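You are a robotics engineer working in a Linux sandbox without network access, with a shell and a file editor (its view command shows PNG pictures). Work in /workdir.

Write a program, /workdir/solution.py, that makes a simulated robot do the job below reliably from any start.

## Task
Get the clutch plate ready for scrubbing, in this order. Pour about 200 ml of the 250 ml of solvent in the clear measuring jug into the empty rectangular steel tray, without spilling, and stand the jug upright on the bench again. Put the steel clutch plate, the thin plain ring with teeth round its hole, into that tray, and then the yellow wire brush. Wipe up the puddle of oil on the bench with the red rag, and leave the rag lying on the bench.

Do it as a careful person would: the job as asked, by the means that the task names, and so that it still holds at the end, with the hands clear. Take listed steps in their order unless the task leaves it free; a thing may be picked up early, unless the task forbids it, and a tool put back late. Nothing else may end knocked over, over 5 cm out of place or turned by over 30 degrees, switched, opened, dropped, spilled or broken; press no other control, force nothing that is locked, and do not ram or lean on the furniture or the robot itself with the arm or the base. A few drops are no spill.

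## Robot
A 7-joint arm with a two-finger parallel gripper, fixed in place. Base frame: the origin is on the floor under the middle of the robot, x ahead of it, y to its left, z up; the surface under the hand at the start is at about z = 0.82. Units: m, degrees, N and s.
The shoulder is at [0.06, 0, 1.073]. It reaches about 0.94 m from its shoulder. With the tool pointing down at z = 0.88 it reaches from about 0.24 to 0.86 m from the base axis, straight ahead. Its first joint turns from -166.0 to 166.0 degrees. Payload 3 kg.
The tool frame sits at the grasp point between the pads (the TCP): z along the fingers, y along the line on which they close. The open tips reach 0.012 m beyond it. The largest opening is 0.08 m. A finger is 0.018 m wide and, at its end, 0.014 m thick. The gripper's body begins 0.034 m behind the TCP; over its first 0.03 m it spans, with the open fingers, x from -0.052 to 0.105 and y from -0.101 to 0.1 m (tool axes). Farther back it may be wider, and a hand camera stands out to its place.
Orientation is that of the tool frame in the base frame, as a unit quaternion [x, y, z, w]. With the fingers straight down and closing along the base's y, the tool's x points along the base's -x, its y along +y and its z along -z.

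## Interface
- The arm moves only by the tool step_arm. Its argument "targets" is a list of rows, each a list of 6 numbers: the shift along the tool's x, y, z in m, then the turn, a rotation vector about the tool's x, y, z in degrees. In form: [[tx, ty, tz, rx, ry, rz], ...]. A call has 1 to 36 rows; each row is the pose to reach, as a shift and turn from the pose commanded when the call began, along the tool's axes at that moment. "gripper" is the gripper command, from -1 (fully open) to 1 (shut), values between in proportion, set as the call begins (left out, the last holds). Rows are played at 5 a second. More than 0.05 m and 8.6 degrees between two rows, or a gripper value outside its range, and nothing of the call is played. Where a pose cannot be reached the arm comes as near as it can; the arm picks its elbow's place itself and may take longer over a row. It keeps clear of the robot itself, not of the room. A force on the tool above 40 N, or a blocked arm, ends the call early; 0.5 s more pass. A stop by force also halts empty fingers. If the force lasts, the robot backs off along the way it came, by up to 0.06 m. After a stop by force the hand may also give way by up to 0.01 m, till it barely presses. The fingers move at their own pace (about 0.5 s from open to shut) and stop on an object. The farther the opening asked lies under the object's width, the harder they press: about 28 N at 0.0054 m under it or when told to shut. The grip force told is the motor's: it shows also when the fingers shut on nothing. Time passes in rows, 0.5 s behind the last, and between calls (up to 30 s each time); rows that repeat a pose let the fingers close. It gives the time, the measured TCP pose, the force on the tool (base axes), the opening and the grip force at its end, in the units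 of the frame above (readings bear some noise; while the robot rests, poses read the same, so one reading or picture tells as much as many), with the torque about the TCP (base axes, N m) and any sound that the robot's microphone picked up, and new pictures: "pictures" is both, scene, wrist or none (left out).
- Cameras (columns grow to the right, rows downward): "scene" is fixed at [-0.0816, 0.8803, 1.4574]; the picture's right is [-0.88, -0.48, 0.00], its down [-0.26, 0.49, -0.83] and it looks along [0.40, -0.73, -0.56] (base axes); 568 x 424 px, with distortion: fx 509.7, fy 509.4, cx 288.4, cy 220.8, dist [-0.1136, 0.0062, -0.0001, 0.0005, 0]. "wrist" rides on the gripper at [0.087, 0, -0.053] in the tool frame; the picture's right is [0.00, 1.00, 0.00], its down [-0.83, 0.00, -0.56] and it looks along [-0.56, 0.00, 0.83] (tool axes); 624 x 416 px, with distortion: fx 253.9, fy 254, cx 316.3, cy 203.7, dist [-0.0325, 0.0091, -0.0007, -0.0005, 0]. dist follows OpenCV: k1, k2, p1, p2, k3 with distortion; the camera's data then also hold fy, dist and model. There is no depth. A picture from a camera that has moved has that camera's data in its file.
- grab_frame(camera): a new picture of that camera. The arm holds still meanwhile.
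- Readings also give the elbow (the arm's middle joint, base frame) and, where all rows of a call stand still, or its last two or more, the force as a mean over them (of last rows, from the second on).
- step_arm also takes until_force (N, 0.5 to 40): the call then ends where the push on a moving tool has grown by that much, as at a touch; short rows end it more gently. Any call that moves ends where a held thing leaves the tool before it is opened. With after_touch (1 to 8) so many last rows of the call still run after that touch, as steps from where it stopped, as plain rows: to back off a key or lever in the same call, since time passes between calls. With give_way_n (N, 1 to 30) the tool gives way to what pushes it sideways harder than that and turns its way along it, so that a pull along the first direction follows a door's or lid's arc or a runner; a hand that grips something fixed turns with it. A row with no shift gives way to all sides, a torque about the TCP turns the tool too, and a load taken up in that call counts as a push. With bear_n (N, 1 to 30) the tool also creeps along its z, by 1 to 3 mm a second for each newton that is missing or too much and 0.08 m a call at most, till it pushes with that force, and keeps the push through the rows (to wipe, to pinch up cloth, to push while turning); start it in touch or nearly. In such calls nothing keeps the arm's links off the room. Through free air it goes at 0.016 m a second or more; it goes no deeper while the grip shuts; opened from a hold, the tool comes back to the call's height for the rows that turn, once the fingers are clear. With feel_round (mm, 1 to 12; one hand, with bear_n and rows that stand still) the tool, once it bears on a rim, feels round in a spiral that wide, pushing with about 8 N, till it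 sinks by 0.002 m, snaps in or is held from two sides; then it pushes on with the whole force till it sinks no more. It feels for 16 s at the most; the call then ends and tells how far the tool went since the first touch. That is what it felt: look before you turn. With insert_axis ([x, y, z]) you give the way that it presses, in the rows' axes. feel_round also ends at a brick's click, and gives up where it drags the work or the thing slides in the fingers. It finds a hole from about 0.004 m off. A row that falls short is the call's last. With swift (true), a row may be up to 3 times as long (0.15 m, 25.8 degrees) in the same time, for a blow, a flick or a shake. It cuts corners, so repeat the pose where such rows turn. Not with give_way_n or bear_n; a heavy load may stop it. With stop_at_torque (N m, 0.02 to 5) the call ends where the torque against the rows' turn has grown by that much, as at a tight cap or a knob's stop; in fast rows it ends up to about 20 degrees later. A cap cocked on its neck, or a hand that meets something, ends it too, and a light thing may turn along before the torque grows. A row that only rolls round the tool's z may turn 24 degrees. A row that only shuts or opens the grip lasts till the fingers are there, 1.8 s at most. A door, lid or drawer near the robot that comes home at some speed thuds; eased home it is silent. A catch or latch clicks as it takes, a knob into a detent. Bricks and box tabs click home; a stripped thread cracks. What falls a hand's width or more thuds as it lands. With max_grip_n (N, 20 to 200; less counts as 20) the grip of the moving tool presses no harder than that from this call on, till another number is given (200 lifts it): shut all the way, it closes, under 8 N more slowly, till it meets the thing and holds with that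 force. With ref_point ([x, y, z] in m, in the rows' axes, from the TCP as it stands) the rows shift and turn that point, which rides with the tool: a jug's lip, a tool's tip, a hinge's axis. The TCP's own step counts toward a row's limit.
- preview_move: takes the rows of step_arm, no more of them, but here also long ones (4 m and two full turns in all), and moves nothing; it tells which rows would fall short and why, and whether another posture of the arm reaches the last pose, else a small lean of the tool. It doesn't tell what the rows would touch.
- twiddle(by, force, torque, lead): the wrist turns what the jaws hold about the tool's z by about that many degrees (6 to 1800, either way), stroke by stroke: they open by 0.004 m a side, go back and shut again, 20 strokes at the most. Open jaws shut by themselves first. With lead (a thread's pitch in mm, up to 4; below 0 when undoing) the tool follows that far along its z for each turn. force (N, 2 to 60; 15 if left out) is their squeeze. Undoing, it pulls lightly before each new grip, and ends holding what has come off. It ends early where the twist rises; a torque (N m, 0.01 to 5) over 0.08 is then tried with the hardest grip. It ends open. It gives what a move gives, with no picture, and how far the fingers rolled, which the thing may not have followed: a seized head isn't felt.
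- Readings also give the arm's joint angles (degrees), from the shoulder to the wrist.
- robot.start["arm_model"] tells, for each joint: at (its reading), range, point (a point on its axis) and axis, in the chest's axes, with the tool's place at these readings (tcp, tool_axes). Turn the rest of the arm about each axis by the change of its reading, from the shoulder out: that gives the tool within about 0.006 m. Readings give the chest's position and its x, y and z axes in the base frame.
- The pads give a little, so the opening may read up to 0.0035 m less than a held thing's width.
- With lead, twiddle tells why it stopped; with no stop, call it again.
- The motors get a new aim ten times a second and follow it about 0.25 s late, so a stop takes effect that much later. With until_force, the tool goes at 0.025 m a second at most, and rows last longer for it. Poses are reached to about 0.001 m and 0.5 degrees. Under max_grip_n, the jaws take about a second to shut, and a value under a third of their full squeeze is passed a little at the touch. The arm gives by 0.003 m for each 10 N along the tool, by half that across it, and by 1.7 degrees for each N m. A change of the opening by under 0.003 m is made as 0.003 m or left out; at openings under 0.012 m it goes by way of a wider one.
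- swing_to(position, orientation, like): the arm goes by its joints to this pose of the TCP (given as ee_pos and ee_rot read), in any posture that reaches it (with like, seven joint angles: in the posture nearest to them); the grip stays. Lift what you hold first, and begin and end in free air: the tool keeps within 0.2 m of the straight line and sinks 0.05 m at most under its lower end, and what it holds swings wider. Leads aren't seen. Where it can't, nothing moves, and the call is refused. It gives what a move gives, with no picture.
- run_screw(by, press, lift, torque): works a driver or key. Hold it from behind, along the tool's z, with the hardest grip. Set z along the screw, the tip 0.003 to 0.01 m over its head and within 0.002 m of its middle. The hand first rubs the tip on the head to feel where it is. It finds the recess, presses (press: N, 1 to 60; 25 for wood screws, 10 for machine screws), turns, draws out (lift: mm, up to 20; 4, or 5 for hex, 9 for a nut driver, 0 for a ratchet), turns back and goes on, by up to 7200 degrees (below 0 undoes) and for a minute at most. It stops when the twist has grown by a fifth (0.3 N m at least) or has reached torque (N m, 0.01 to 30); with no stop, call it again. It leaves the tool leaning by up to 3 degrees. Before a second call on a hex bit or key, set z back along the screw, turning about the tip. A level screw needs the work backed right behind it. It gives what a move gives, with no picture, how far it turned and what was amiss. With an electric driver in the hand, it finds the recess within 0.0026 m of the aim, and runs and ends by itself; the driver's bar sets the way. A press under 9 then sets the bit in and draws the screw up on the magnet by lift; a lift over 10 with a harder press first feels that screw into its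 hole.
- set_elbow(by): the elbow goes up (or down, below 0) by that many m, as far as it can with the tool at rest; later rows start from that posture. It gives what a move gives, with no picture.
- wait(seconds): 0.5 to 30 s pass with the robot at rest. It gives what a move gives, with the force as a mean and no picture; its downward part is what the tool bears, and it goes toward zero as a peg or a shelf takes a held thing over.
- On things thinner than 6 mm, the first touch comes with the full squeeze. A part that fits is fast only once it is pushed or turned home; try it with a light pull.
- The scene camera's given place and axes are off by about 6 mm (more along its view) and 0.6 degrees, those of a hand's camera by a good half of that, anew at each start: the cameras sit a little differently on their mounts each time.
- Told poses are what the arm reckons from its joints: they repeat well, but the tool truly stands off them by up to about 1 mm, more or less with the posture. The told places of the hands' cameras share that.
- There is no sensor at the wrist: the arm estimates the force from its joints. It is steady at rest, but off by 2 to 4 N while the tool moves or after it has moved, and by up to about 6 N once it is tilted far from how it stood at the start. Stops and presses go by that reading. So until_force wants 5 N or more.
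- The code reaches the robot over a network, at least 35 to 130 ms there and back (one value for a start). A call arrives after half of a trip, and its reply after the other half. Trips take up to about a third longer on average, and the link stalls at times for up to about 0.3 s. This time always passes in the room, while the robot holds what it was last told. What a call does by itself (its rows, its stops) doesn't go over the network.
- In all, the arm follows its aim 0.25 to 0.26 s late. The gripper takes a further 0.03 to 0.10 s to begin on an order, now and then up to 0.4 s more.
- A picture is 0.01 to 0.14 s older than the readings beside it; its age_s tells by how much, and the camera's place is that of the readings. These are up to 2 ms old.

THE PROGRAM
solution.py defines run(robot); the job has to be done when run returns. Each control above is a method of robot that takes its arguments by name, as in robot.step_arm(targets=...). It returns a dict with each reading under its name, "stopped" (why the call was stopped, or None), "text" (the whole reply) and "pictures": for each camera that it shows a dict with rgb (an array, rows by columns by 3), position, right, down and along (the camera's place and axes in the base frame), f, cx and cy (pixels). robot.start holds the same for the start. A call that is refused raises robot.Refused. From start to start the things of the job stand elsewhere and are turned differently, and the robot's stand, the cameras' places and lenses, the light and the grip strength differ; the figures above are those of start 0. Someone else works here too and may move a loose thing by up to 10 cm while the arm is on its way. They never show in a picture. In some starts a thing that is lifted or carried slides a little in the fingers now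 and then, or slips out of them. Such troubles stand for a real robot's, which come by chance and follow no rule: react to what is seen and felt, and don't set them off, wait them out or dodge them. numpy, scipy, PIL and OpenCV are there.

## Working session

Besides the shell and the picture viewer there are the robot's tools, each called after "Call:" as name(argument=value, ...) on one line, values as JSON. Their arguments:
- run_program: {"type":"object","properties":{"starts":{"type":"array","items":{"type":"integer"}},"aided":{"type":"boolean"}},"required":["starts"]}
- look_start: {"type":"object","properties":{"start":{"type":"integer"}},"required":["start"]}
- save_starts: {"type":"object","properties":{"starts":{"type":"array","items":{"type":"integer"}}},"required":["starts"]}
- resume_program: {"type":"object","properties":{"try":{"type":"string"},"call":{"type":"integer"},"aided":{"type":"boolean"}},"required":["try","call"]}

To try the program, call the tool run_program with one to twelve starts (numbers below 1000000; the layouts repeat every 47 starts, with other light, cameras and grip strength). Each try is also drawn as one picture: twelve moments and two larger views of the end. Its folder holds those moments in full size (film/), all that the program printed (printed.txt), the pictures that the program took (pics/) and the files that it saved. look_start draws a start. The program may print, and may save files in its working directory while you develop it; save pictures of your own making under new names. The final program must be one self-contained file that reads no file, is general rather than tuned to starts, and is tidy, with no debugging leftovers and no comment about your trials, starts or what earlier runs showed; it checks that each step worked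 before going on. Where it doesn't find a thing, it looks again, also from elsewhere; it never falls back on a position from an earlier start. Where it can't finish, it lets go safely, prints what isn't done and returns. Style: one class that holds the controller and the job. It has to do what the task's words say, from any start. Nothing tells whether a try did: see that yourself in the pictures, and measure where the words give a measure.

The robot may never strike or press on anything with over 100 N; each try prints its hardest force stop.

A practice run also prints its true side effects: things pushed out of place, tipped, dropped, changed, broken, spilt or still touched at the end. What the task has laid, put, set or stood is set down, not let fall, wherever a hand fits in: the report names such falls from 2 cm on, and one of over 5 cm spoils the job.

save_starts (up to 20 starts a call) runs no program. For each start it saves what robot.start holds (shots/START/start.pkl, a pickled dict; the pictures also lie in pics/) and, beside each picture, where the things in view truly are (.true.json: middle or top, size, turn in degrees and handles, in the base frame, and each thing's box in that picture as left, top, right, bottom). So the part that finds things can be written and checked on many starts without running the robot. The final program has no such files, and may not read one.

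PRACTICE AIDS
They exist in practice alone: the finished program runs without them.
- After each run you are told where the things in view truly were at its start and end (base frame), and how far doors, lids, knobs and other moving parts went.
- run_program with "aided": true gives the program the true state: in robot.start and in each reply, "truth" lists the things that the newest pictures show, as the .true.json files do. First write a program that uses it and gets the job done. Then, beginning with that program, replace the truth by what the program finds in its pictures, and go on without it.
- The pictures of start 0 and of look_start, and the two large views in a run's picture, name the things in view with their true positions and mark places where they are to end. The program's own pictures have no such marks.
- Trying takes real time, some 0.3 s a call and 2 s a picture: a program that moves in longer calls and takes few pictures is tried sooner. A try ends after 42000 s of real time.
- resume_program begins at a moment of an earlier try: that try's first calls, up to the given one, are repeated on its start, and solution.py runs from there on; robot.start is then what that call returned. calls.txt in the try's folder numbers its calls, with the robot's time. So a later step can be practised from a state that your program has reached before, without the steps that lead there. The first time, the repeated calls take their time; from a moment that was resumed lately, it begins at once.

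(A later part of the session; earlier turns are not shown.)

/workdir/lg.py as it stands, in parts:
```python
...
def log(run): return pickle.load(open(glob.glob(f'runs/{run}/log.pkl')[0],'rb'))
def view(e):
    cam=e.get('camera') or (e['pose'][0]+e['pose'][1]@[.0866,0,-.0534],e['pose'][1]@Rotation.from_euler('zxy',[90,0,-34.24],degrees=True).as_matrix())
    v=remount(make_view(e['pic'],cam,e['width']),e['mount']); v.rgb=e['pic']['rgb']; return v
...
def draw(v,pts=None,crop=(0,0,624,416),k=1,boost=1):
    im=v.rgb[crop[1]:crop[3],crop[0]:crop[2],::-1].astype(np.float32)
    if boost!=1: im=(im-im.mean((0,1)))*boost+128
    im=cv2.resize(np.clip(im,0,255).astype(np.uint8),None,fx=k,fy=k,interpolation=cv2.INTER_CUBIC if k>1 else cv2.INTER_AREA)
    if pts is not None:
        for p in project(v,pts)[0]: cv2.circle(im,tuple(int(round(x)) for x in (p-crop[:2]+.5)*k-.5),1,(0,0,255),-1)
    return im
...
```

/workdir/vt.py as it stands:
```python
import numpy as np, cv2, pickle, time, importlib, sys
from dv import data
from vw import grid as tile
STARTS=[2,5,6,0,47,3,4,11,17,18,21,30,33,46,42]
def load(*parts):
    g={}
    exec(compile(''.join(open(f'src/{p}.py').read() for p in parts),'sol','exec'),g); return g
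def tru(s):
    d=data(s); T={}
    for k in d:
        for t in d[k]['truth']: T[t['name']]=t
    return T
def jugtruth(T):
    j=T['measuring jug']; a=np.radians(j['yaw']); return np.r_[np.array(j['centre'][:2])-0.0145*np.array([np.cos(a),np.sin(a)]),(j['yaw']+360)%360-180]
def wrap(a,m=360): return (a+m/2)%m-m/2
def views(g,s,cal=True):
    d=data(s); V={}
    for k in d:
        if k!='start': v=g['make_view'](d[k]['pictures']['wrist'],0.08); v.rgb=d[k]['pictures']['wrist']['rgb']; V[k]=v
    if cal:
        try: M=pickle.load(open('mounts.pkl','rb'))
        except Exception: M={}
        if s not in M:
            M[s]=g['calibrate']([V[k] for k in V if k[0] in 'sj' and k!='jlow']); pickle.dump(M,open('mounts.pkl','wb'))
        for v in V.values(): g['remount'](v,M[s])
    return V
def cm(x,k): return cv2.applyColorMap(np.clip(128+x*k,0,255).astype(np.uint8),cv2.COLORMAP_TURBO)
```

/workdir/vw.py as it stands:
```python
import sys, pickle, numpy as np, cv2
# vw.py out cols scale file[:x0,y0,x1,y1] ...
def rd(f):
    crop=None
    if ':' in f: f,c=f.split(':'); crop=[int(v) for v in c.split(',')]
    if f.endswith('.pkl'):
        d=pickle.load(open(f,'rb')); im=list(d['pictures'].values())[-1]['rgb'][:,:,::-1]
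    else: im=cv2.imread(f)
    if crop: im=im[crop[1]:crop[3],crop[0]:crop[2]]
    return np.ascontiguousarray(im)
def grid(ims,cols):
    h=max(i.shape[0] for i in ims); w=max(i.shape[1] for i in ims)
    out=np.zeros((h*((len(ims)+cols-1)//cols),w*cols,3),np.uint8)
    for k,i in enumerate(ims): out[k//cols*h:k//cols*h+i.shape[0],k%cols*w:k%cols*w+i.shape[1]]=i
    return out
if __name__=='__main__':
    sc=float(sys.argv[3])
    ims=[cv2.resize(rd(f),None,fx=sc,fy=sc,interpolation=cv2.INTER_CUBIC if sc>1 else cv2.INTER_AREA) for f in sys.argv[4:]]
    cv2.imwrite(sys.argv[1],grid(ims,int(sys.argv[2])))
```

```bash
cd /workdir && cat src/b_vision.py src/c_find.py
```

```text
# ---------------------------------------------------------------- pictures

def make_view(picture, camera, opening):
    """A wrist picture with its camera's pose, its colours relative to the wood, and its edge tensor."""
    logs = np.log(cv2.GaussianBlur(picture["rgb"].astype(np.float32), (0, 0), 0.7) + 6)
    tint = np.dstack([logs[..., 0] - logs[..., 1], logs[..., 1] - logs[..., 2], logs.mean(2)])
    wood = np.all((tint > [0.06, 0.12, 4.0]) & (tint < [0.5, 0.6, 5.5]), -1)
    tint -= np.median(tint[wood] if wood.sum() > 500 else tint.reshape(-1, 3), 0)
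    gx, gy = cv2.Scharr(tint, -1, 1, 0), cv2.Scharr(tint, -1, 0, 1)
    grain = np.median(np.hypot(gx, gy), (0, 1)) + 1e-3
    gx, gy = gx / grain, gy / grain
    tensor = np.dstack([(gx * gx - gy * gy).sum(2), 2 * (gx * gy).sum(2)])
    told = camera[0], camera[1].T
    return SimpleNamespace(
        tint=tint, edges=cv2.GaussianBlur(tensor, (0, 0), 0.9), told=told, origin=told[0],
        axes=told[1], focal=np.array([picture["f"], picture.get("fy", picture["f"])]),
        centre=np.array([picture["cx"], picture["cy"]]), dist=picture.get("dist", [0.0] * 5),
        gap=1150 * opening - 3)


def remount(view, mount):
    """Corrects the told place of the camera by a shift and a turn along its own axes."""
    view.origin = view.told[0] + mount[:3] @ view.told[1]
    view.axes = Rotation.from_rotvec(mount[3:]).as_matrix() @ view.told[1]
    return view


def project(view, points):
    """Pixels of points, and whether they are in the picture and not behind the fingers."""
    local = (points - view.origin) @ view.axes.T
    depth = np.maximum(local[..., 2], 1e-3)
    x, y = np.clip(local[..., 0] / depth, -2, 2), np.clip(local[..., 1] / depth, -2, 2)
    k1, k2, p1, p2, k3 = view.dist
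    r2 = x * x + y * y
    gain = 1 + r2 * (k1 + r2 * (k2 + r2 * k3))
    u = (x * gain + 2 * p1 * x * y + p2 * (r2 + 2 * x * x)) * view.focal[0] + view.centre[0]
    v = (y * gain + p1 * (r2 + 2 * y * y) + 2 * p2 * x * y) * view.focal[1] + view.centre[1]
    rows, columns = view.tint.shape[:2]
    aside = abs(u - columns / 2)
    hand = (v > 255) & (aside > view.gap) & (aside < view.gap + 70 + 0.9 * (v - 255)) | (v > rows - 35)
    seen = (depth > 0.03) & (u > 2) & (u < columns - 3) & (v > 2) & ~hand
    return np.stack([u, v], -1), seen


def sample(image, pixels):
    return cv2.remap(image, pixels.astype(np.float32), None, cv2.INTER_LINEAR)


def flat_grid(centre, half, step, height):
    ticks = np.arange(-half, half + step / 2, step)
    x, y = np.meshgrid(centre[0] + ticks, centre[1] + ticks)
    return np.dstack([x, y, np.full_like(x, BENCH + height)])


def chart(views, centre, half, height=0.0, step=0.0025):
    """Map of the colours in a level plane: the median of the views that see each cell."""
    grid = flat_grid(centre, half, step, height)
    layers = []
    for view in views:
        pixels, seen = project(view, grid)
        seen &= np.linalg.norm(grid - view.origin, axis=-1) < 1.1
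        layers.append(np.where(seen[..., None], sample(view.tint, pixels), np.inf))
    layers = np.sort(layers, 0)
    count = np.isfinite(layers).sum(0, keepdims=True)
    middle = [np.take_along_axis(layers, k, 0)[0] for k in (np.maximum(count - 1, 0) // 2, count // 2)]
    seen = count[0, ..., 0] > 0
    red, yellow, light = np.where(seen, np.moveaxis(middle[0] + middle[1], -1, 0) / 2, 0)
    return SimpleNamespace(grid=grid, step=step, seen=seen, red=red, yellow=yellow, light=light,
                           grey=-(red + yellow) * (np.maximum(red, yellow) < 0.05))


def calibrate(views):
    """How the camera sits on its mount, from the grain of the bench as several views see it."""
    step, span = 0.0015, np.array([0.004] * 3 + [0.006] * 3)
    grid = flat_grid(np.mean([view.origin for view in views], 0), 0.7, step, 0.0)
    grains, masks, matches = [], [], []
    for view in views:
        pixels, seen = project(remount(view, np.zeros(6)), grid)
        tint = sample(view.tint, pixels)
        fine = cv2.GaussianBlur(tint[..., 2], (0, 0), 0.8) - cv2.GaussianBlur(tint[..., 2], (0, 0), 6)
        grains.append(np.clip(128 + 700 * fine, 0, 255).astype(np.uint8))
        warm = cv2.GaussianBlur(tint[..., 0] + tint[..., 1], (0, 0), 2) > -0.2
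        near = np.linalg.norm(grid - view.origin, axis=-1) < 0.8
        masks.append(cv2.erode((seen & warm & near).astype(np.uint8), np.ones((21, 21))))
    for i, j in combinations(range(len(views)), 2):
        here = cv2.goodFeaturesToTrack(grains[i], 120, 0.01, 12, mask=masks[i] & masks[j], blockSize=11)
        if here is None:
            continue
        there, tracked, _ = cv2.calcOpticalFlowPyrLK(grains[i], grains[j], here, None,
                                                     winSize=(21, 21), maxLevel=2)
        pairs = [(a, b) for a, b, ok in zip(here[:, 0], there[:, 0], tracked[:, 0])
                 if ok and np.linalg.norm(a - b) < 9 and cv2.matchTemplate(
                     cv2.getRectSubPix(grains[i], (21, 21), a.tolist()),
                     cv2.getRectSubPix(grains[j], (21, 21), b.tolist()), cv2.TM_CCOEFF_NORMED) > 0.75]
        if len(pairs) >= 3:
            places = grid[0, 0] + np.insert(np.array(pairs, float) * step, 2, 0, axis=2)
            matches.append([(views[k], (places[:, n] - views[k].origin) @ views[k].axes.T)
                            for n, k in enumerate((i, j))])

    def hit(view, rays):
        rays = rays @ view.axes
        return view.origin[:2] + rays[:, :2] * (BENCH - view.origin[2]) / rays[:, 2:]

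    def misfit(x):
        for view in views:
            remount(view, x * span)
        return np.concatenate([x] + [(hit(*a) - hit(*b)).ravel() / 0.0005 for a, b in matches])

    best = least_squares(misfit, np.zeros(6), loss="cauchy", f_scale=1.5).x
    misfit(best)
    return best * span


def edge_strength(tensor, tangent):
    """How strong the edges are that run along given directions in the picture, 0 to 1."""
    dx, dy = tangent[..., 0], tangent[..., 1]
    across = -(tensor[..., 0] * (dx * dx - dy * dy) + tensor[..., 1] * 2 * dx * dy)
    strength = np.sqrt(np.maximum(across, 0) / (dx * dx + dy * dy + 1e-12))
    return strength / (strength + 3.0)


def edge_support(views, shapes):
    """For each of many placed outlines: how much of it lies on edges of the pictures, 0 to 1."""
    total, count = 0.0, 0.0
    for view in views:
        pixels, seen = project(view, shapes)
        strength = edge_strength(sample(view.edges, pixels[:, 0]), pixels[:, 1] - pixels[:, 0])
        total, count = total + (seen[:, 0] * strength).sum(1), count + seen[:, 0].sum(1)
    return total / np.maximum(count, 0.6 * shapes.shape[2])


def circle_support(views, area, radius, height):
    """For each cell of a chart: by how much a level circle round it fits the edges better than nearby."""
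    grid = np.dstack([area.grid[..., :2], np.full(area.seen.shape, BENCH + height)]).astype(np.float32)
    angles = np.radians(np.arange(0, 180, 9, dtype=np.float32))
    strengths, looks = np.zeros((len(angles), *area.seen.shape), np.float32), 0.0
    for view in views:
        pixels, seen = project(view, grid)
        tensor = sample(view.edges, pixels) * seen[..., None]
        by_y, by_x = np.gradient(pixels.astype(np.float32), axis=(0, 1))
        looks = looks + seen.astype(np.float32)
        for strength, angle in zip(strengths, angles):
            strength += edge_strength(tensor, np.cos(angle) * by_y - np.sin(angle) * by_x)
    total, count = 0.0, 0.0
    for (strength, angle), side in product(zip(strengths, angles), (-1, 1)):
        shift = np.c_[np.eye(2), side * radius / area.step * np.array([np.cos(angle), np.sin(angle)])]
        total = total + cv2.warpAffine(strength, shift, strength.shape[::-1])
        count = count + cv2.warpAffine(looks, shift, strength.shape[::-1])
    support = total / np.maximum(count, 1.5 * len(angles))
    return support - cv2.GaussianBlur(support, (0, 0), 0.01 / area.step)


def best_fit(views, place, guess, spans, steps, rounds=3):
    """Searches round a guess, ever finer, for the values that lay place(values) on the edges."""
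    guess, spans, steps = (np.array(v, float) for v in (guess, spans, steps))
    for _ in range(rounds):
        trials = guess + lattice(*[np.arange(-round(span / step), round(span / step) + 1) * step
                                   for span, step in zip(spans, steps)])
        scores = np.concatenate([edge_support(views, place(part))
                                 for part in np.array_split(trials, 1 + len(trials) // 1000)])
        guess, spans, steps = trials[scores.argmax()], steps * (spans > 0), steps / 3
    return guess, scores.max()


def standing(shape):
    """Places an outline on the bench, for rows of x, y and heading."""
    def place(values):
        feet = np.c_[values[:, :2], np.full(len(values), BENCH)]
        return shape @ turn("z", -values[:, 2])[:, None] + feet[:, None, None]
    return place


def leaning(shape, tray):
    """Leans the plate's outline on the tray's rim, for rows of the side's heading, the tilt outward, x and y."""
    def place(values):
        side, tilt, x, y = values.T
        height = (tilt < 0) * TRAY_FLOOR + PLATE_RADIUS * np.sin(np.radians(abs(tilt)))
        middles = np.c_[x + TRAY_HALF[1] + (TRAY_HEIGHT - height) / np.tan(np.radians(tilt)), y, height]
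        return (shape @ turn("y", -tilt)[:, None] + middles[:, None, None]) @ turn("z", -side)[:, None] + tray.place
    return place

# ---------------------------------------------------------------- finding things
# Each finder takes views and a region (the corners of a convex patch of the bench) and gives
# what it found there, or None.

def chart_of(views, region, height=0.0, step=0.0025):
    low, high = region.min(0), region.max(0)
    area = chart(views, (low + high) / 2, (high - low).max() / 2 + 0.15, height, step)
    corners = np.rint((region - area.grid[0, 0, :2]) / step).astype(np.int32)
    area.inside = cv2.fillConvexPoly(np.zeros(area.seen.shape, np.uint8), corners, 1) > 0
    return area


def region_round(place, radius):
    return np.asarray(place)[:2] + arc(radius, count=17)[:-1, :2]


def cells_near(area, place, radius):
    return np.linalg.norm((area.grid - place)[..., :2], axis=-1) < radius


def morph(mask, operation, size):
    disc = cv2.getStructuringElement(cv2.MORPH_ELLIPSE, (size, size))
    return cv2.morphologyEx(mask.astype(np.uint8), operation, disc) > 0


def patches(area, mask, smallest):
    """The connected patches of a mask whose middle is in the region, the largest first."""
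    count, labels, stats, middles = cv2.connectedComponentsWithStats(mask.astype(np.uint8))
    return [labels == k for k in sorted(range(1, count), key=lambda k: -stats[k, 4])
            if stats[k, 4] * area.step ** 2 > smallest
            and area.inside[int(middles[k, 1]), int(middles[k, 0])]]


def room_in(area, mask):
    """For each cell, how far it is from the edge of a mask."""
    return cv2.distanceTransform(np.pad(mask, 1).astype(np.uint8), cv2.DIST_L2, 5)[1:-1, 1:-1] * area.step


def contrast(area, image, inner, outer):
    """For each cell, the mean under one stencil less that under another; stencils are tests of x and y."""
    ticks = np.arange(-round(0.16 / area.step), round(0.16 / area.step) + 1) * area.step
    inner, outer = (test(*np.meshgrid(ticks, ticks)).astype(np.float32) for test in (inner, outer))
    return cv2.filter2D(image.astype(np.float32), -1, inner / inner.sum() - outer / outer.sum())


def ring(inner, outer):
    return lambda x, y: (np.hypot(x, y) >= inner) & (np.hypot(x, y) <= outer)


def peaks(area, score, count):
    score = np.where(area.inside, score, -1).astype(np.float32)
    cells = np.argwhere((score == cv2.dilate(score, np.ones((15, 15)))) & (score > 0.03))
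    return sorted(map(tuple, cells), key=lambda cell: -score[cell])[:count]


def bare_wood(area):
    return (area.seen & (area.grey < 0.2) & (abs(area.red) < 0.13) & (area.yellow < 0.1)
            & (area.light > -0.45))


def oily_wood(area):
    """Oil makes the wood darker and yellower, even as a thin smear."""
    tinge = area.yellow - area.red
    oily = ((tinge > np.maximum(0.04, 0.085 + 0.15 * area.light)) & (tinge < 0.35) & (abs(area.red) < 0.12)
            & (area.light < 0) & (area.light > -1.0))
    return morph(morph(oily, cv2.MORPH_OPEN, 3), cv2.MORPH_CLOSE, 5)


def find_bench(views):
    area = chart_of(views, region_round([0.45, 0.0], 0.9), step=0.005)
    found = patches(area, morph(bare_wood(area), cv2.MORPH_OPEN, 9), 0.15)
    if found:
        return cv2.convexHull(area.grid[found[0]][:, :2].astype(np.float32))[:, 0].astype(float)


def find_tray(views, region):
    area = chart_of(views, region, 0.04, 0.005)

    def box(yaw, margin):
        c, s = np.cos(np.radians(yaw)), np.sin(np.radians(yaw))
        long, wide = TRAY_HALF + margin
        return lambda x, y: (abs(c * x + s * y) < long) & (abs(c * y - s * x) < wide)

    yaws = np.arange(0, 180, 10)
    scores = np.array([contrast(area, np.clip(area.grey / 0.3, 0, 1), box(yaw, -0.012),
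                                lambda x, y, a=box(yaw, 0.03), b=box(yaw, 0.005): a(x, y) & ~b(x, y))
                       for yaw in yaws])
    fits = [best_fit(views, standing(outline(tray_edge())), [*area.grid[cell][:2], yaws[scores.argmax(0)[cell]]],
                     [0.021, 0.021, 14], [0.003, 0.003, 2]) for cell in peaks(area, scores.max(0), 2)]
    fit, support = max(fits, key=lambda f: f[1], default=(None, 0))
    if support > 0.5:
        return SimpleNamespace(place=on_bench(fit), yaw=fit[2])


def find_plate(views, region, height=0.002):
    """A clear circle of the plate's size: the friction discs have a patterned face, and the hub has no hole."""
    area = chart_of(views, region, height, 0.002)
    solid = np.maximum(contrast(area, area.grey, ring(0, 0.018), ring(0.058, 0.066)), 0)
    score = 2 * (circle_support(views, area, PLATE_RADIUS, height) - solid)
    edge, beside = standing(PLATE_EDGE + height * UP), standing(PLATE_BESIDE + height * UP)
    found = []
    for cell in peaks(area, score, 8):
        fit, support = best_fit(views, edge, [*area.grid[cell][:2], 0], [0.004, 0.004, 0], [0.001, 0.001, 1], 2)
        found.append((score[cell] + support - edge_support(views, beside(fit[None]))[0], fit))
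    best, fit = max(found, key=lambda pair: pair[0], default=(0, None))
    if best > (0.9 if len(views) == 1 else 0.75):       # the many views are far ones; a close look follows
        return SimpleNamespace(place=on_bench(fit), yaw=0.0)


def find_leaning_plate(views, tray):
    """The plate with its top edge caught on a long side of the tray, inside or out; its yaw points downhill."""
    edge, beside = leaning(PLATE_EDGE, tray), leaning(PLATE_BESIDE, tray)
    fits = [best_fit(views, edge, [tray.yaw + side, tilt, 0, 0], [0, 18, 0.006, 0.051], [1, 3, 0.003, 0.003], 2)
            for side, tilt in product((-90, 90), (-44, 44))]
    best, fit = max([(support - edge_support(views, beside(fit[None]))[0], fit) for fit, support in fits],
                    key=lambda pair: pair[0])
    if best > 0.42:
        return SimpleNamespace(place=edge(fit[None])[0, 0].mean(0), yaw=fit[0] + 180 * (fit[1] < 0))


def find_brush(views, region, height=BRUSH_BACK):
    """A yellow strip, measured from its near end: the raised head looks longer when it points away."""
    area = chart_of(views, region, height - 0.003, 0.0015)
    yellow = (area.yellow > 0.3) & (abs(area.red) < 0.3) & (area.light > -0.7)
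    for patch in patches(area, morph(yellow, cv2.MORPH_CLOSE, 7), 0.0006):
        points = area.grid[patch][:, :2]
        axes = np.linalg.svd(points - points.mean(0), full_matrices=False)[2]
        axes *= np.copysign(1, axes[0] @ (points.mean(0) - views[0].origin[:2]))
        along, across = axes @ (points - points.mean(0)).T
        if abs(np.ptp(along) - BRUSH_LENGTH) < 0.03 and across.std() < 0.009:
            middle = points.mean(0) + axes[0] * (along.min() + min(np.ptp(along), BRUSH_LENGTH) / 2)
            return SimpleNamespace(place=on_bench(middle), yaw=heading(axes[0]))


def find_rag(views, region):
    """The largest patch of a dull red; red plastic is brighter."""
    area = chart_of(views, region, 0.003, 0.005)
    for patch in patches(area, morph((area.red > 0.3) & (area.yellow < 0.2), cv2.MORPH_CLOSE, 5), 0.005):
        if np.median(area.light[patch]) < -0.4:
            cells = area.grid[patch]
            return SimpleNamespace(place=on_bench(cells.mean(0)), cells=cells, depth=room_in(area, patch)[patch])


def find_puddle(views, region, smallest=0.0008):
    area = chart_of(views, region)
    wood = bare_wood(area)
    for patch in patches(area, oily_wood(area), smallest):
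        rim = morph(patch, cv2.MORPH_DILATE, 15) & ~morph(patch, cv2.MORPH_DILATE, 7)
        if wood[rim].mean() > 0.5:
            cells = area.grid[patch]
            return SimpleNamespace(place=on_bench(cells.mean(0)), cells=cells)


def spot_jug(views, region, amount):
    """The place that looks most like a rim with a disc of liquid under it, and how much so."""
    level = jug_level(amount)
    area = chart_of(views, region, level, 0.002)
    liquid = circle_support(views, area, jug_bore(level), level)
    score = circle_support(views, area, JUG_RIM, JUG_HEIGHT) + 0.5 * cv2.dilate(liquid, np.ones((3, 3)))
    cell = np.unravel_index(np.where(area.inside, score, -1).argmax(), score.shape)
    return on_bench(area.grid[cell]), score[cell]


def find_jug(views, region, amount):
    """The spout and the handle tell how the jug is turned."""
    place, score = spot_jug(views, region, amount)
    fit, _ = best_fit(views, standing(outline(arc(JUG_RIM, JUG_HEIGHT))), [*place[:2], 0],
                      [0.004, 0.004, 0], [0.001, 0.001, 1], 2)
    fit, _ = best_fit(views, standing(outline(jug_rim(-40, 40, 30), *HANDLE_TOP)), fit, [0, 0, 180], [1, 1, 1.5], 1)
    fit, support = best_fit(views, standing(outline(jug_rim(), *HANDLE_TOP)), fit, [0.002, 0.002, 4], [0.001, 0.001, 1])
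    if score > 0.24 and support > 0.35:
        return SimpleNamespace(place=on_bench(fit), yaw=fit[2])


def refit_jug(view, jug, amount):
    """The standing jug once more, seen from behind its handle; None if it has been moved."""
    place, _ = spot_jug([view], region_round(jug.place, 0.13), amount)
    shape = outline(jug_rim(), HANDLE_TIP, *HANDLE_TOP, *HANDLE_BAR, arc(JUG_FOOT, 0.001, 110, 250, 30))
    fit, _ = best_fit([view], standing(shape), [*place[:2], jug.yaw], [0.005, 0.005, 10], [0.001, 0.001, 1])
    if np.linalg.norm(place - jug.place) < 0.012 and abs(fit[2] - jug.yaw) < 9:
        return SimpleNamespace(place=on_bench(fit), yaw=fit[2])


def amount_in_jug(view, jug, least, most):
    """The ml in the standing jug, from where the edge of the liquid lies over the jug's foot."""
    foot = outline(arc(JUG_FOOT, 0.001, 115, 245, 30))
    edge = outline(arc(1.0, 0, -60, 60, 20), arc(1.0, 0, 120, 240, 20))

    def place(values):
        level = jug_level(values[:, 3, None, None, None])
        return np.concatenate([standing(part)(values) for part in (foot, edge * jug_bore(level) + level * UP)], 2)

    return best_fit([view], place, [*jug.place[:2], jug.yaw, (least + most) / 2],
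                    [0.003, 0.003, 0, (most - least) / 2], [0.001, 0.001, 1, 7])[0][3]


def gripped_jug(view, tool, jug):
    """The jug's frame in the tool's, while it still stands on the bench."""
    fit, _ = best_fit([view], standing(JUG_IN_HAND), [*jug.place[:2], jug.yaw], [0.005, 0.005, 6], [0.001, 0.001, 1])
    return hold_of(tool, (on_bench(fit), turn("z", fit[2])))


def sagged_jug(view, tool, hold):
    """The jug's frame in the tool's after it has turned between the pads, and whether it has also slid down."""
    def frames(values):
        swing = turn("y", values[..., 0]) @ turn("z", values[..., 1])
        origin = hold[0] - values[..., 2, None] * hold[1][:, 2]
        return (swing @ origin[..., None])[..., 0], swing @ hold[1]

    def place(values):
        origins, rotations = frames(values)
        return placed(JUG_IN_HAND @ np.swapaxes(rotations, 1, 2)[:, None] + origins[:, None, None], tool)

    turned, support = best_fit([view], place, [20, 0, 0], [30, 3, 0], [0.5, 1, 1])
    if support < 0.3:
        return hold, False
    lowered, _ = best_fit([view], place, turned + [-5, 0, 0.012], [9, 0, 0.018], [0.5, 1, 0.002])
    slid = lowered[2] > 0.0075
    return frames(lowered if slid else turned), slid
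```

```bash
cd /workdir && ./mk.sh src/z_dev.py tmp/x7.py && echo built
```

```text
built
```

Call:
run_program(starts=[2,46,6], aided=true)

```text
start 2: the program ran to its end; ended at 278 s after 228 calls; force stops 0; side effects: none; picture: runs/032_start2/film.png
truly, at the start (base frame, m): measuring jug middle [0.477, 0.247, 0.892], turned 156.0 degrees; wash tray middle [0.67, -0.16, 0.847], turned 90.0 degrees; workbench top top [0.708, -0.13, 0.82], turned -90.0 degrees; steel clutch plate middle [0.419, -0.517, 0.821], turned 98.0 degrees; yellow wire brush middle [0.451, -0.081, 0.826], turned 114.0 degrees; red rag middle [0.72, -0.42, 0.823], its own corners [[0.624, -0.554, 0.821], [0.841, -0.52, 0.821], [0.814, -0.286, 0.821], [0.59, -0.317, 0.821]], 99% lying open
truly, at the end (base frame, m): measuring jug middle [0.477, 0.247, 0.892], turned 156.0 degrees; wash tray middle [0.671, -0.16, 0.847], turned 90.0 degrees; workbench top top [0.708, -0.13, 0.82], turned -90.0 degrees; steel clutch plate middle [0.579, -0.159, 0.864], turned 93.0 degrees; yellow wire brush middle [0.451, -0.081, 0.826], turned 114.0 degrees; red rag middle [0.72, -0.42, 0.823], its own corners [[0.624, -0.554, 0.821], [0.841, -0.52, 0.821], [0.814, -0.286, 0.821], [0.59, -0.317, 0.821]], 99% lying open; clutch hub middle [0.818, -0.13, 0.837], turned 0.0 degrees; red cap middle [0.978, -0.39, 1.01], turned -90.0 degrees; oil dish middle [0.878, -0.27, 0.838], turned 0.0 degrees; clutch spring middle [0.953, -0.163, 0.835], turned 0.0 degrees; clutch spring middle [0.953, -0.095, 0.835], turned 0.0 degrees; clutch spring middle [0.961, -0.129, 0.835], turned 0.0 degrees; clutch spring middle [0.961, -0.197, 0.835], turned 0.0 degrees; clutch bolt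 middle [0.939, -0.005, 0.828], turned 8.0 degrees; clutch bolt middle [0.939, 0.025, 0.828], turned -12.0 degrees; bolt dish middle [0.958, 0.01, 0.834], turned 0.0 degrees
(0.095, 0.1)
FAILED the plate is out of reach

start 46: the program ran to its end; ended at 406 s after 307 calls; force stops 3, the hardest at 40 N; side effects: none; picture: runs/032_start46/film.png
truly, at the start (base frame, m): measuring jug middle [0.351, 0.57, 0.892], turned -133.0 degrees; wash tray middle [0.728, 0.29, 0.847], turned 135.0 degrees; workbench top top [0.734, 0.338, 0.82], turned -45.0 degrees; steel clutch plate middle [0.817, -0.016, 0.821], turned 177.0 degrees; yellow wire brush middle [0.374, 0.253, 0.826], turned -12.0 degrees; red rag middle [0.948, 0.142, 0.823], its own corners [[0.975, -0.021, 0.821], [1.104, 0.157, 0.821], [0.919, 0.302, 0.821], [0.783, 0.122, 0.821]], 99% lying open
truly, at the end (base frame, m): measuring jug middle [0.351, 0.57, 0.892], turned -133.0 degrees; wash tray middle [0.73, 0.291, 0.847], turned 135.0 degrees; workbench top top [0.734, 0.338, 0.82], turned -45.0 degrees; steel clutch plate middle [0.731, 0.289, 0.825], turned -108.0 degrees; yellow wire brush middle [0.724, 0.286, 0.833], turned -45.0 degrees; red rag middle [0.948, 0.142, 0.823], its own corners [[0.975, -0.021, 0.821], [1.104, 0.157, 0.821], [0.919, 0.302, 0.821], [0.783, 0.122, 0.821]], 99% lying open; clutch hub middle [0.812, 0.416, 0.837], turned 45.0 degrees; oil dish middle [0.953, 0.359, 0.838], turned 45.0 degrees; friction disc middle [0.521, 0.508, 0.828], turned 71.0 degrees; friction disc middle [0.52, 0.51, 0.825], turned 58.0 degrees; clutch spring middle [0.931, 0.488, 0.835], turned 45.0 degrees; friction disc middle [0.518, 0.511, 0.822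], turned 45.0 degrees; clutch spring middle [0.882, 0.536, 0.835], turned 45.0 degrees; clutch spring middle [0.912, 0.518, 0.835], turned 45.0 degrees; clutch spring middle [0.96, 0.47, 0.835], turned 45.0 degrees; clutch bolt middle [0.787, 0.611, 0.828], turned 33.0 degrees
(0.1, 0.085)
ok

start 6: the program ran to its end; ended at 257 s after 227 calls; force stops 0; side effects: steel plate was dropped, not set down; steel clutch plate was let fall 5 cm into its place; picture: runs/032_start6/film.png
truly, at the start (base frame, m): measuring jug middle [0.39, 0.198, 0.892], turned 145.0 degrees; wash tray middle [0.573, -0.167, 0.847], turned -3.0 degrees; workbench top top [0.658, -0.23, 0.82], turned -90.0 degrees; steel clutch plate middle [0.427, -0.487, 0.821], turned 36.0 degrees; yellow wire brush middle [0.293, -0.199, 0.826], turned -94.0 degrees; red rag middle [0.67, -0.52, 0.823], its own corners [[0.574, -0.654, 0.821], [0.791, -0.62, 0.821], [0.764, -0.386, 0.821], [0.54, -0.417, 0.821]], 99% lying open
truly, at the end (base frame, m): measuring jug middle [0.39, 0.198, 0.892], turned 145.0 degrees; wash tray middle [0.573, -0.167, 0.847], turned -3.0 degrees; workbench top top [0.658, -0.23, 0.82], turned -90.0 degrees; steel clutch plate middle [0.573, -0.183, 0.825], turned 101.0 degrees; yellow wire brush middle [0.577, -0.097, 0.879], turned 179.0 degrees; red rag middle [0.67, -0.52, 0.823], its own corners [[0.574, -0.654, 0.821], [0.791, -0.62, 0.821], [0.764, -0.386, 0.821], [0.54, -0.417, 0.821]], 99% lying open
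(0.075, 0.075)
FAILED the brush is not to be seen
```

```bash
cd /workdir; cat runs/032_start2/events.txt | head -70; cat lg.py
```

```text
    5 look 0 survey/look
    8 look 1 survey/look
   12 look 2 survey/look
   16 look 3 survey/look
   20 look 4 survey/look
   31 look 5 put_plate_in_tray/locate/inspect/look
   31     [('steel c', [-0.357, 0.248, 0.001], 0)]
   38 look 6 put_plate_in_tray/put_in_tray/locate/inspect/look
   38     [('steel c', [-0.356, 0.25, 0.001], 0)]
   41 look 7 put_plate_in_tray/put_in_tray/pick_up/look
   41     [('steel c', [-0.356, 0.25, 0.001], 0)]
   49 shut put_plate_in_tray/put_in_tray/pick_up [0.409, -0.556, 0.832] 43 w 0.028 32.1 j3 -11.4
   54   move-fail put_plate_in_tray/put_in_tray/lower_into_tray/lower_into_tray/travel/move [0.525, -0.283, 0.867] [0.529, -0.195, 0.862] w 0.0 stopped in row 14: the held thing left the tool; the commanded pose is
   54 open [0.525, -0.283, 0.867] 50 w 0.0
   63 look 8 put_plate_in_tray/put_in_tray/is_in_tray/inspect/look
   63     [('steel c', [-0.117, 0.158, 0.001], 0)]
   68 look 9 put_plate_in_tray/put_in_tray/is_in_tray/inspect/look
   68     [('steel c', [-0.118, 0.158, 0.001], 0)]
   74 look 10 put_plate_in_tray/put_in_tray/is_in_tray/inspect/look
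   74     [('steel c', [-0.119, 0.159, 0.001], 0)]
   77 look 11 put_plate_in_tray/put_in_tray/locate/inspect/look
   77     [('steel c', [-0.117, 0.158, 0.001], 0)]
   80 look 12 put_plate_in_tray/put_in_tray/pick_up/look
   80     [('steel c', [-0.117, 0.158, 0.001], 0)]
   87 shut put_plate_in_tray/put_in_tray/pick_up [0.501, -0.317, 0.832] 21 w 0.03 32.0 j3 -8.0
   90   move-fail put_plate_in_tray/put_in_tray/lower_into_tray/lower_into_tray/travel/move [0.508, -0.295, 0.867] [0.529, -0.196, 0.862] w 0.0 stopped in row 4: the held thing left the tool; the commanded pose is 
   90 open [0.508, -0.295, 0.867] 26 w 0.0
   97 look 13 put_plate_in_tray/put_in_tray/is_in_tray/inspect/look
   97     [('steel c', [-0.11, 0.156, 0.001], 0)]
  102 look 14 put_plate_in_tray/put_in_tray/is_in_tray/inspect/look
  102     [('steel c', [-0.112, 0.156, 0.001], 0)]
  108 look 15 put_plate_in_tray/put_in_tray/is_in_tray/inspect/look
  108     [('steel c', [-0.111, 0.157, 0.001], 0)]
  111 look 16 put_plate_in_tray/put_in_tray/locate/inspect/look
  111     [('steel c', [-0.111, 0.156, 0.001], 0)]
  117 look 17 put_plate_in_tray/put_in_tray/pick_up/look
  117     [('steel c', [-0.111, 0.156, 0.001], 0)]
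  124 shut put_plate_in_tray/put_in_tray/pick_up [0.485, -0.243, 0.832] 74 w 0.03 32.2 j3 -3.1
  130 FORCED 0.095 slope 20.601
  130 open [0.566, -0.126, 0.905] 42 w 0.03
  138 look 18 put_plate_in_tray/put_in_tray/is_in_tray/inspect/look
  138     [('steel c', [0.001, 0.091, 0.044], 53)]
  143 shut put_plate_in_tray/put_in_tray/is_in_tray/unhook_plate [0.578, -0.16, 0.939] 17 w 0.0 25.1 j3 -4.1
  158 look 19 put_plate_in_tray/put_in_tray/is_in_tray/inspect/look
  158     [('steel c', [0.001, 0.091, 0.044], 54)]
  164 shut put_plate_in_tray/put_in_tray/is_in_tray/unhook_plate [0.58, -0.159, 0.94] 17 w 0.0 24.8 j3 -5.0
  177 look 20 put_plate_in_tray/put_in_tray/is_in_tray/inspect/look
  177     [('steel c', [0.002, 0.092, 0.044], 53)]
  182 shut put_plate_in_tray/put_in_tray/is_in_tray/unhook_plate [0.577, -0.16, 0.938] 18 w 0.0 23.5 j3 -4.3
  195 look 21 put_plate_in_tray/put_in_tray/locate/inspect/look
  195     [('steel c', [0.003, 0.091, 0.044], 53)]
  200 look 22 put_plate_in_tray/put_in_tray/locate/inspect/look
  200     [('steel c', [0.003, 0.091, 0.044], 53)]
  207 look 23 put_plate_in_tray/put_in_tray/locate/inspect/look
  207     [('steel c', [0.003, 0.091, 0.044], 53)]
  213 look 24 put_plate_in_tray/put_in_tray/locate/survey/look
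  213     [('steel c', [0.003, 0.091, 0.044], 53)]
  216 look 25 put_plate_in_tray/put_in_tray/locate/survey/look
  216     [('steel c', [0.003, 0.091, 0.044], 53)]
  220 look 26 put_plate_in_tray/put_in_tray/locate/survey/look
  220     [('steel c', [0.003, 0.091, 0.044], 53)]
  224 look 27 put_plate_in_tray/put_in_tray/locate/survey/look
  224     [('steel c', [0.003, 0.091, 0.044], 53)]
  228 look 28 put_plate_in_tray/put_in_tray/locate/survey/look
  228     [('steel c', [0.003, 0.091, 0.044], 53)]
  234 look 29 put_plate_in_tray/put_in_tray/locate/search/survey/look
  234     [('steel c', [0.003, 0.091, 0.044], 53)]
  238 look 30 put_plate_in_tray/put_in_tray/locate/search/survey/look
  238     [('steel c', [0.003, 0.091, 0.044], 53)]
  241 look 31 put_plate_in_tray/put_in_tray/locate/search/survey/look
import pickle,glob,sys,numpy as np,cv2
from vw import grid as tile
import vt
G=vt.load('a_head','b_vision','c_find','d_arm','e_job'); globals().update(G)
np.set_printoptions(precision=2,suppress=True,linewidth=200)
def log(run): return pickle.load(open(glob.glob(f'runs/{run}/log.pkl')[0],'rb'))
def view(e):
    cam=e.get('camera') or (e['pose'][0]+e['pose'][1]@[.0866,0,-.0534],e['pose'][1]@Rotation.from_euler('zxy',[90,0,-34.24],degrees=True).as_matrix())
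    v=remount(make_view(e['pic'],cam,e['width']),e['mount']); v.rgb=e['pic']['rgb']; return v
def thing(e,n):
    return next((t for t in e['truth'] or [] if t['name']==n),None)
def draw(v,pts=None,crop=(0,0,624,416),k=1,boost=1):
    im=v.rgb[crop[1]:crop[3],crop[0]:crop[2],::-1].astype(np.float32)
    if boost!=1: im=(im-im.mean((0,1)))*boost+128
    im=cv2.resize(np.clip(im,0,255).astype(np.uint8),None,fx=k,fy=k,interpolation=cv2.INTER_CUBIC if k>1 else cv2.INTER_AREA)
    if pts is not None:
        for p in project(v,pts)[0]: cv2.circle(im,tuple(int(round(x)) for x in (p-crop[:2]+.5)*k-.5),1,(0,0,255),-1)
    return im
if __name__=='__main__':
    # lg.py run cols scale idx...
    L=log(sys.argv[1]); cv2.imwrite('tmp/a.png',tile([draw(view(L[int(i)]),k=float(sys.argv[3])) for i in sys.argv[4:]],int(sys.argv[2])))
```

```bash
cd /workdir && grep -n "move-fail\|shut\|FORCED\|open" runs/032_start46/events.txt | head -60
```

```text
12:   51 shut put_plate_in_tray/put_in_tray/pick_up [0.789, 0.011, 0.833] 44 w 0.03 24.4 j3 -2.7
13:   52   move-fail put_plate_in_tray/put_in_tray/pick_up/move [0.789, 0.012, 0.85] [0.789, 0.011, 0.863] w 0.0 stopped in row 3: the held thing left the tool; the commanded pose is 
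14:   52 open [0.789, 0.012, 0.85] 44 w 0.0
19:   74 shut put_plate_in_tray/put_in_tray/pick_up [0.815, 0.029, 0.833] 13 w 0.029 25.2 j3 -2.4
20:   81   move-fail put_plate_in_tray/put_in_tray/lower_into_tray/lower_into_tray/move [0.589, 0.2, 0.924] [0.627, 0.237, 0.907] w 0.0 stopped in row 5: the held thing left the tool; the commanded pose is 
21:   81 FORCED 0.1 slope 19.734
22:   81 open [0.589, 0.2, 0.924] 52 w 0.0
33:  119 shut put_plate_in_tray/put_in_tray/pick_up [0.663, 0.14, 0.833] 32 w 0.03 24.9 j3 -4.8
34:  126 open [0.762, 0.268, 0.842] 39 w 0.03
41:  154 shut put_brush_in_tray/put_in_tray/pick_up [0.377, 0.255, 0.834] 130 w 0.014 25.2 j3 0.3
42:  161 FORCED 0.085 slope 14.074
43:  161 open [0.672, 0.233, 0.898] 114 w 0.014
54:  200 shut put_brush_in_tray/put_in_tray/pick_up [0.645, 0.205, 0.849] -68 w 0.0 19.7 j3 3.0
59:  222 shut put_brush_in_tray/put_in_tray/pick_up [0.645, 0.205, 0.849] -68 w 0.0 20.1 j3 5.7
62:  240 shut put_brush_in_tray/put_in_tray/slide_into_the_open/slide [0.64, 0.2, 0.906] 30 w 0.0 20.0 j3 15.6
63:  245   move-fail put_brush_in_tray/put_in_tray/slide_into_the_open/slide/move [0.639, 0.198, 0.839] [0.577, 0.138, 0.84] w 0.0 stopped in row 4: the force on the tool passed its limit at 40 N (the 
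74:  307 shut put_brush_in_tray/put_in_tray/slide_into_the_open/slide [0.63, 0.219, 0.906] 30 w 0.0 15.3 j3 17.0
75:  312   move-fail put_brush_in_tray/put_in_tray/slide_into_the_open/slide/move [0.63, 0.22, 0.839] [0.562, 0.157, 0.84] w 0.0 stopped in row 3: the force on the tool passed its limit at 40 N (the 
78:  328 shut put_brush_in_tray/put_in_tray/slide_into_the_open/slide [0.639, 0.221, 0.906] 30 w 0.0 18.4 j3 20.7
79:  334   move-fail put_brush_in_tray/put_in_tray/slide_into_the_open/slide/move [0.589, 0.176, 0.835] [0.561, 0.149, 0.838] w 0.0 stopped in row 11: the force on the tool passed its limit at 40 N (the
82:  353 shut put_brush_in_tray/put_in_tray/slide_into_the_open/slide [0.64, 0.219, 0.906] 30 w 0.0 17.7 j3 19.1
83:  360   move-fail put_brush_in_tray/put_in_tray/slide_into_the_open/slide/move [0.572, 0.163, 0.835] [0.562, 0.152, 0.838] w 0.0 
84:  361   move-fail put_brush_in_tray/put_in_tray/slide_into_the_open/slide/move [0.566, 0.157, 0.883] [0.572, 0.163, 0.895] w 0.0 
89:  385 shut put_brush_in_tray/put_in_tray/pick_up [0.631, 0.182, 0.838] 118 w 0.007 24.5 j3 10.5
90:  393 open [0.729, 0.291, 0.845] 111 w 0.006
```

```bash
cd /workdir && ls runs/032_start2 | head; awk '$0 ~ /^ *(1[1-3][0-9]) /' runs/032_start2/calls.txt | cut -c1-220 | head -30; python3 - <<'E'
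from lg import *
L=log('032_start2'); M=log('032_start6')
print([ (i,e['tag'][-40:]) for i,e in enumerate(M)][8:24])
k=[i for i,e in enumerate(M) if 'put_brush' in e['tag'] and 'is_in_tray' in e['tag']]
cv2.imwrite('tmp/a.png',tile([draw(view(L[18])),draw(view(L[19])),draw(view(M[k[0]])),draw(view(M[k[1]]))],2))
E
```

```text
calls.txt
events.txt
film
film.png
log.pkl
pics
printed.txt
solution.py
110 130.1 s step_arm
111 131.4 s step_arm
112 132.6 s step_arm
113 133.6 s step_arm
114 134.9 s step_arm
115 135.0 s preview_move
116 138.3 s step_arm
117 138.3 s grab_frame
118 138.7 s preview_move
119 141.3 s step_arm
120 143.2 s step_arm
121 144.2 s step_arm
122 146.2 s step_arm
123 151.0 s step_arm
124 152.2 s step_arm
125 153.7 s step_arm
126 153.8 s preview_move
127 157.7 s step_arm
128 157.8 s grab_frame
129 158.2 s preview_move
130 162.3 s step_arm
131 164.3 s step_arm
132 165.2 s step_arm
133 167.3 s step_arm
134 172.0 s step_arm
135 173.2 s step_arm
136 174.7 s step_arm
137 174.8 s preview_move
138 177.1 s step_arm
139 177.2 s grab_frame
[(8, 'tray/put_in_tray/is_in_tray/inspect/look'), (9, '_in_tray/put_in_tray/locate/inspect/look'), (10, 't_brush_in_tray/put_in_tray/pick_up/look'), (11, 'tray/put_in_tray/is_in_tray/inspect/look'), (12, 'tray/put_in_tray/is_in_tray/inspect/look'), (13, 'tray/put_in_tray/is_in_tray/inspect/look'), (14, '_in_tray/put_in_tray/locate/inspect/look'), (15, '_in_tray/put_in_tray/locate/inspect/look'), (16, '_in_tray/put_in_tray/locate/inspect/look'), (17, 'h_in_tray/put_in_tray/locate/survey/look'), (18, 'h_in_tray/put_in_tray/locate/survey/look'), (19, 'h_in_tray/put_in_tray/locate/survey/look'), (20, 'h_in_tray/put_in_tray/locate/survey/look'), (21, 'h_in_tray/put_in_tray/locate/survey/look'), (22, '_in_tray/put_in_tray/locate/inspect/look'),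 (23, '_in_tray/put_in_tray/locate/inspect/look')]
```

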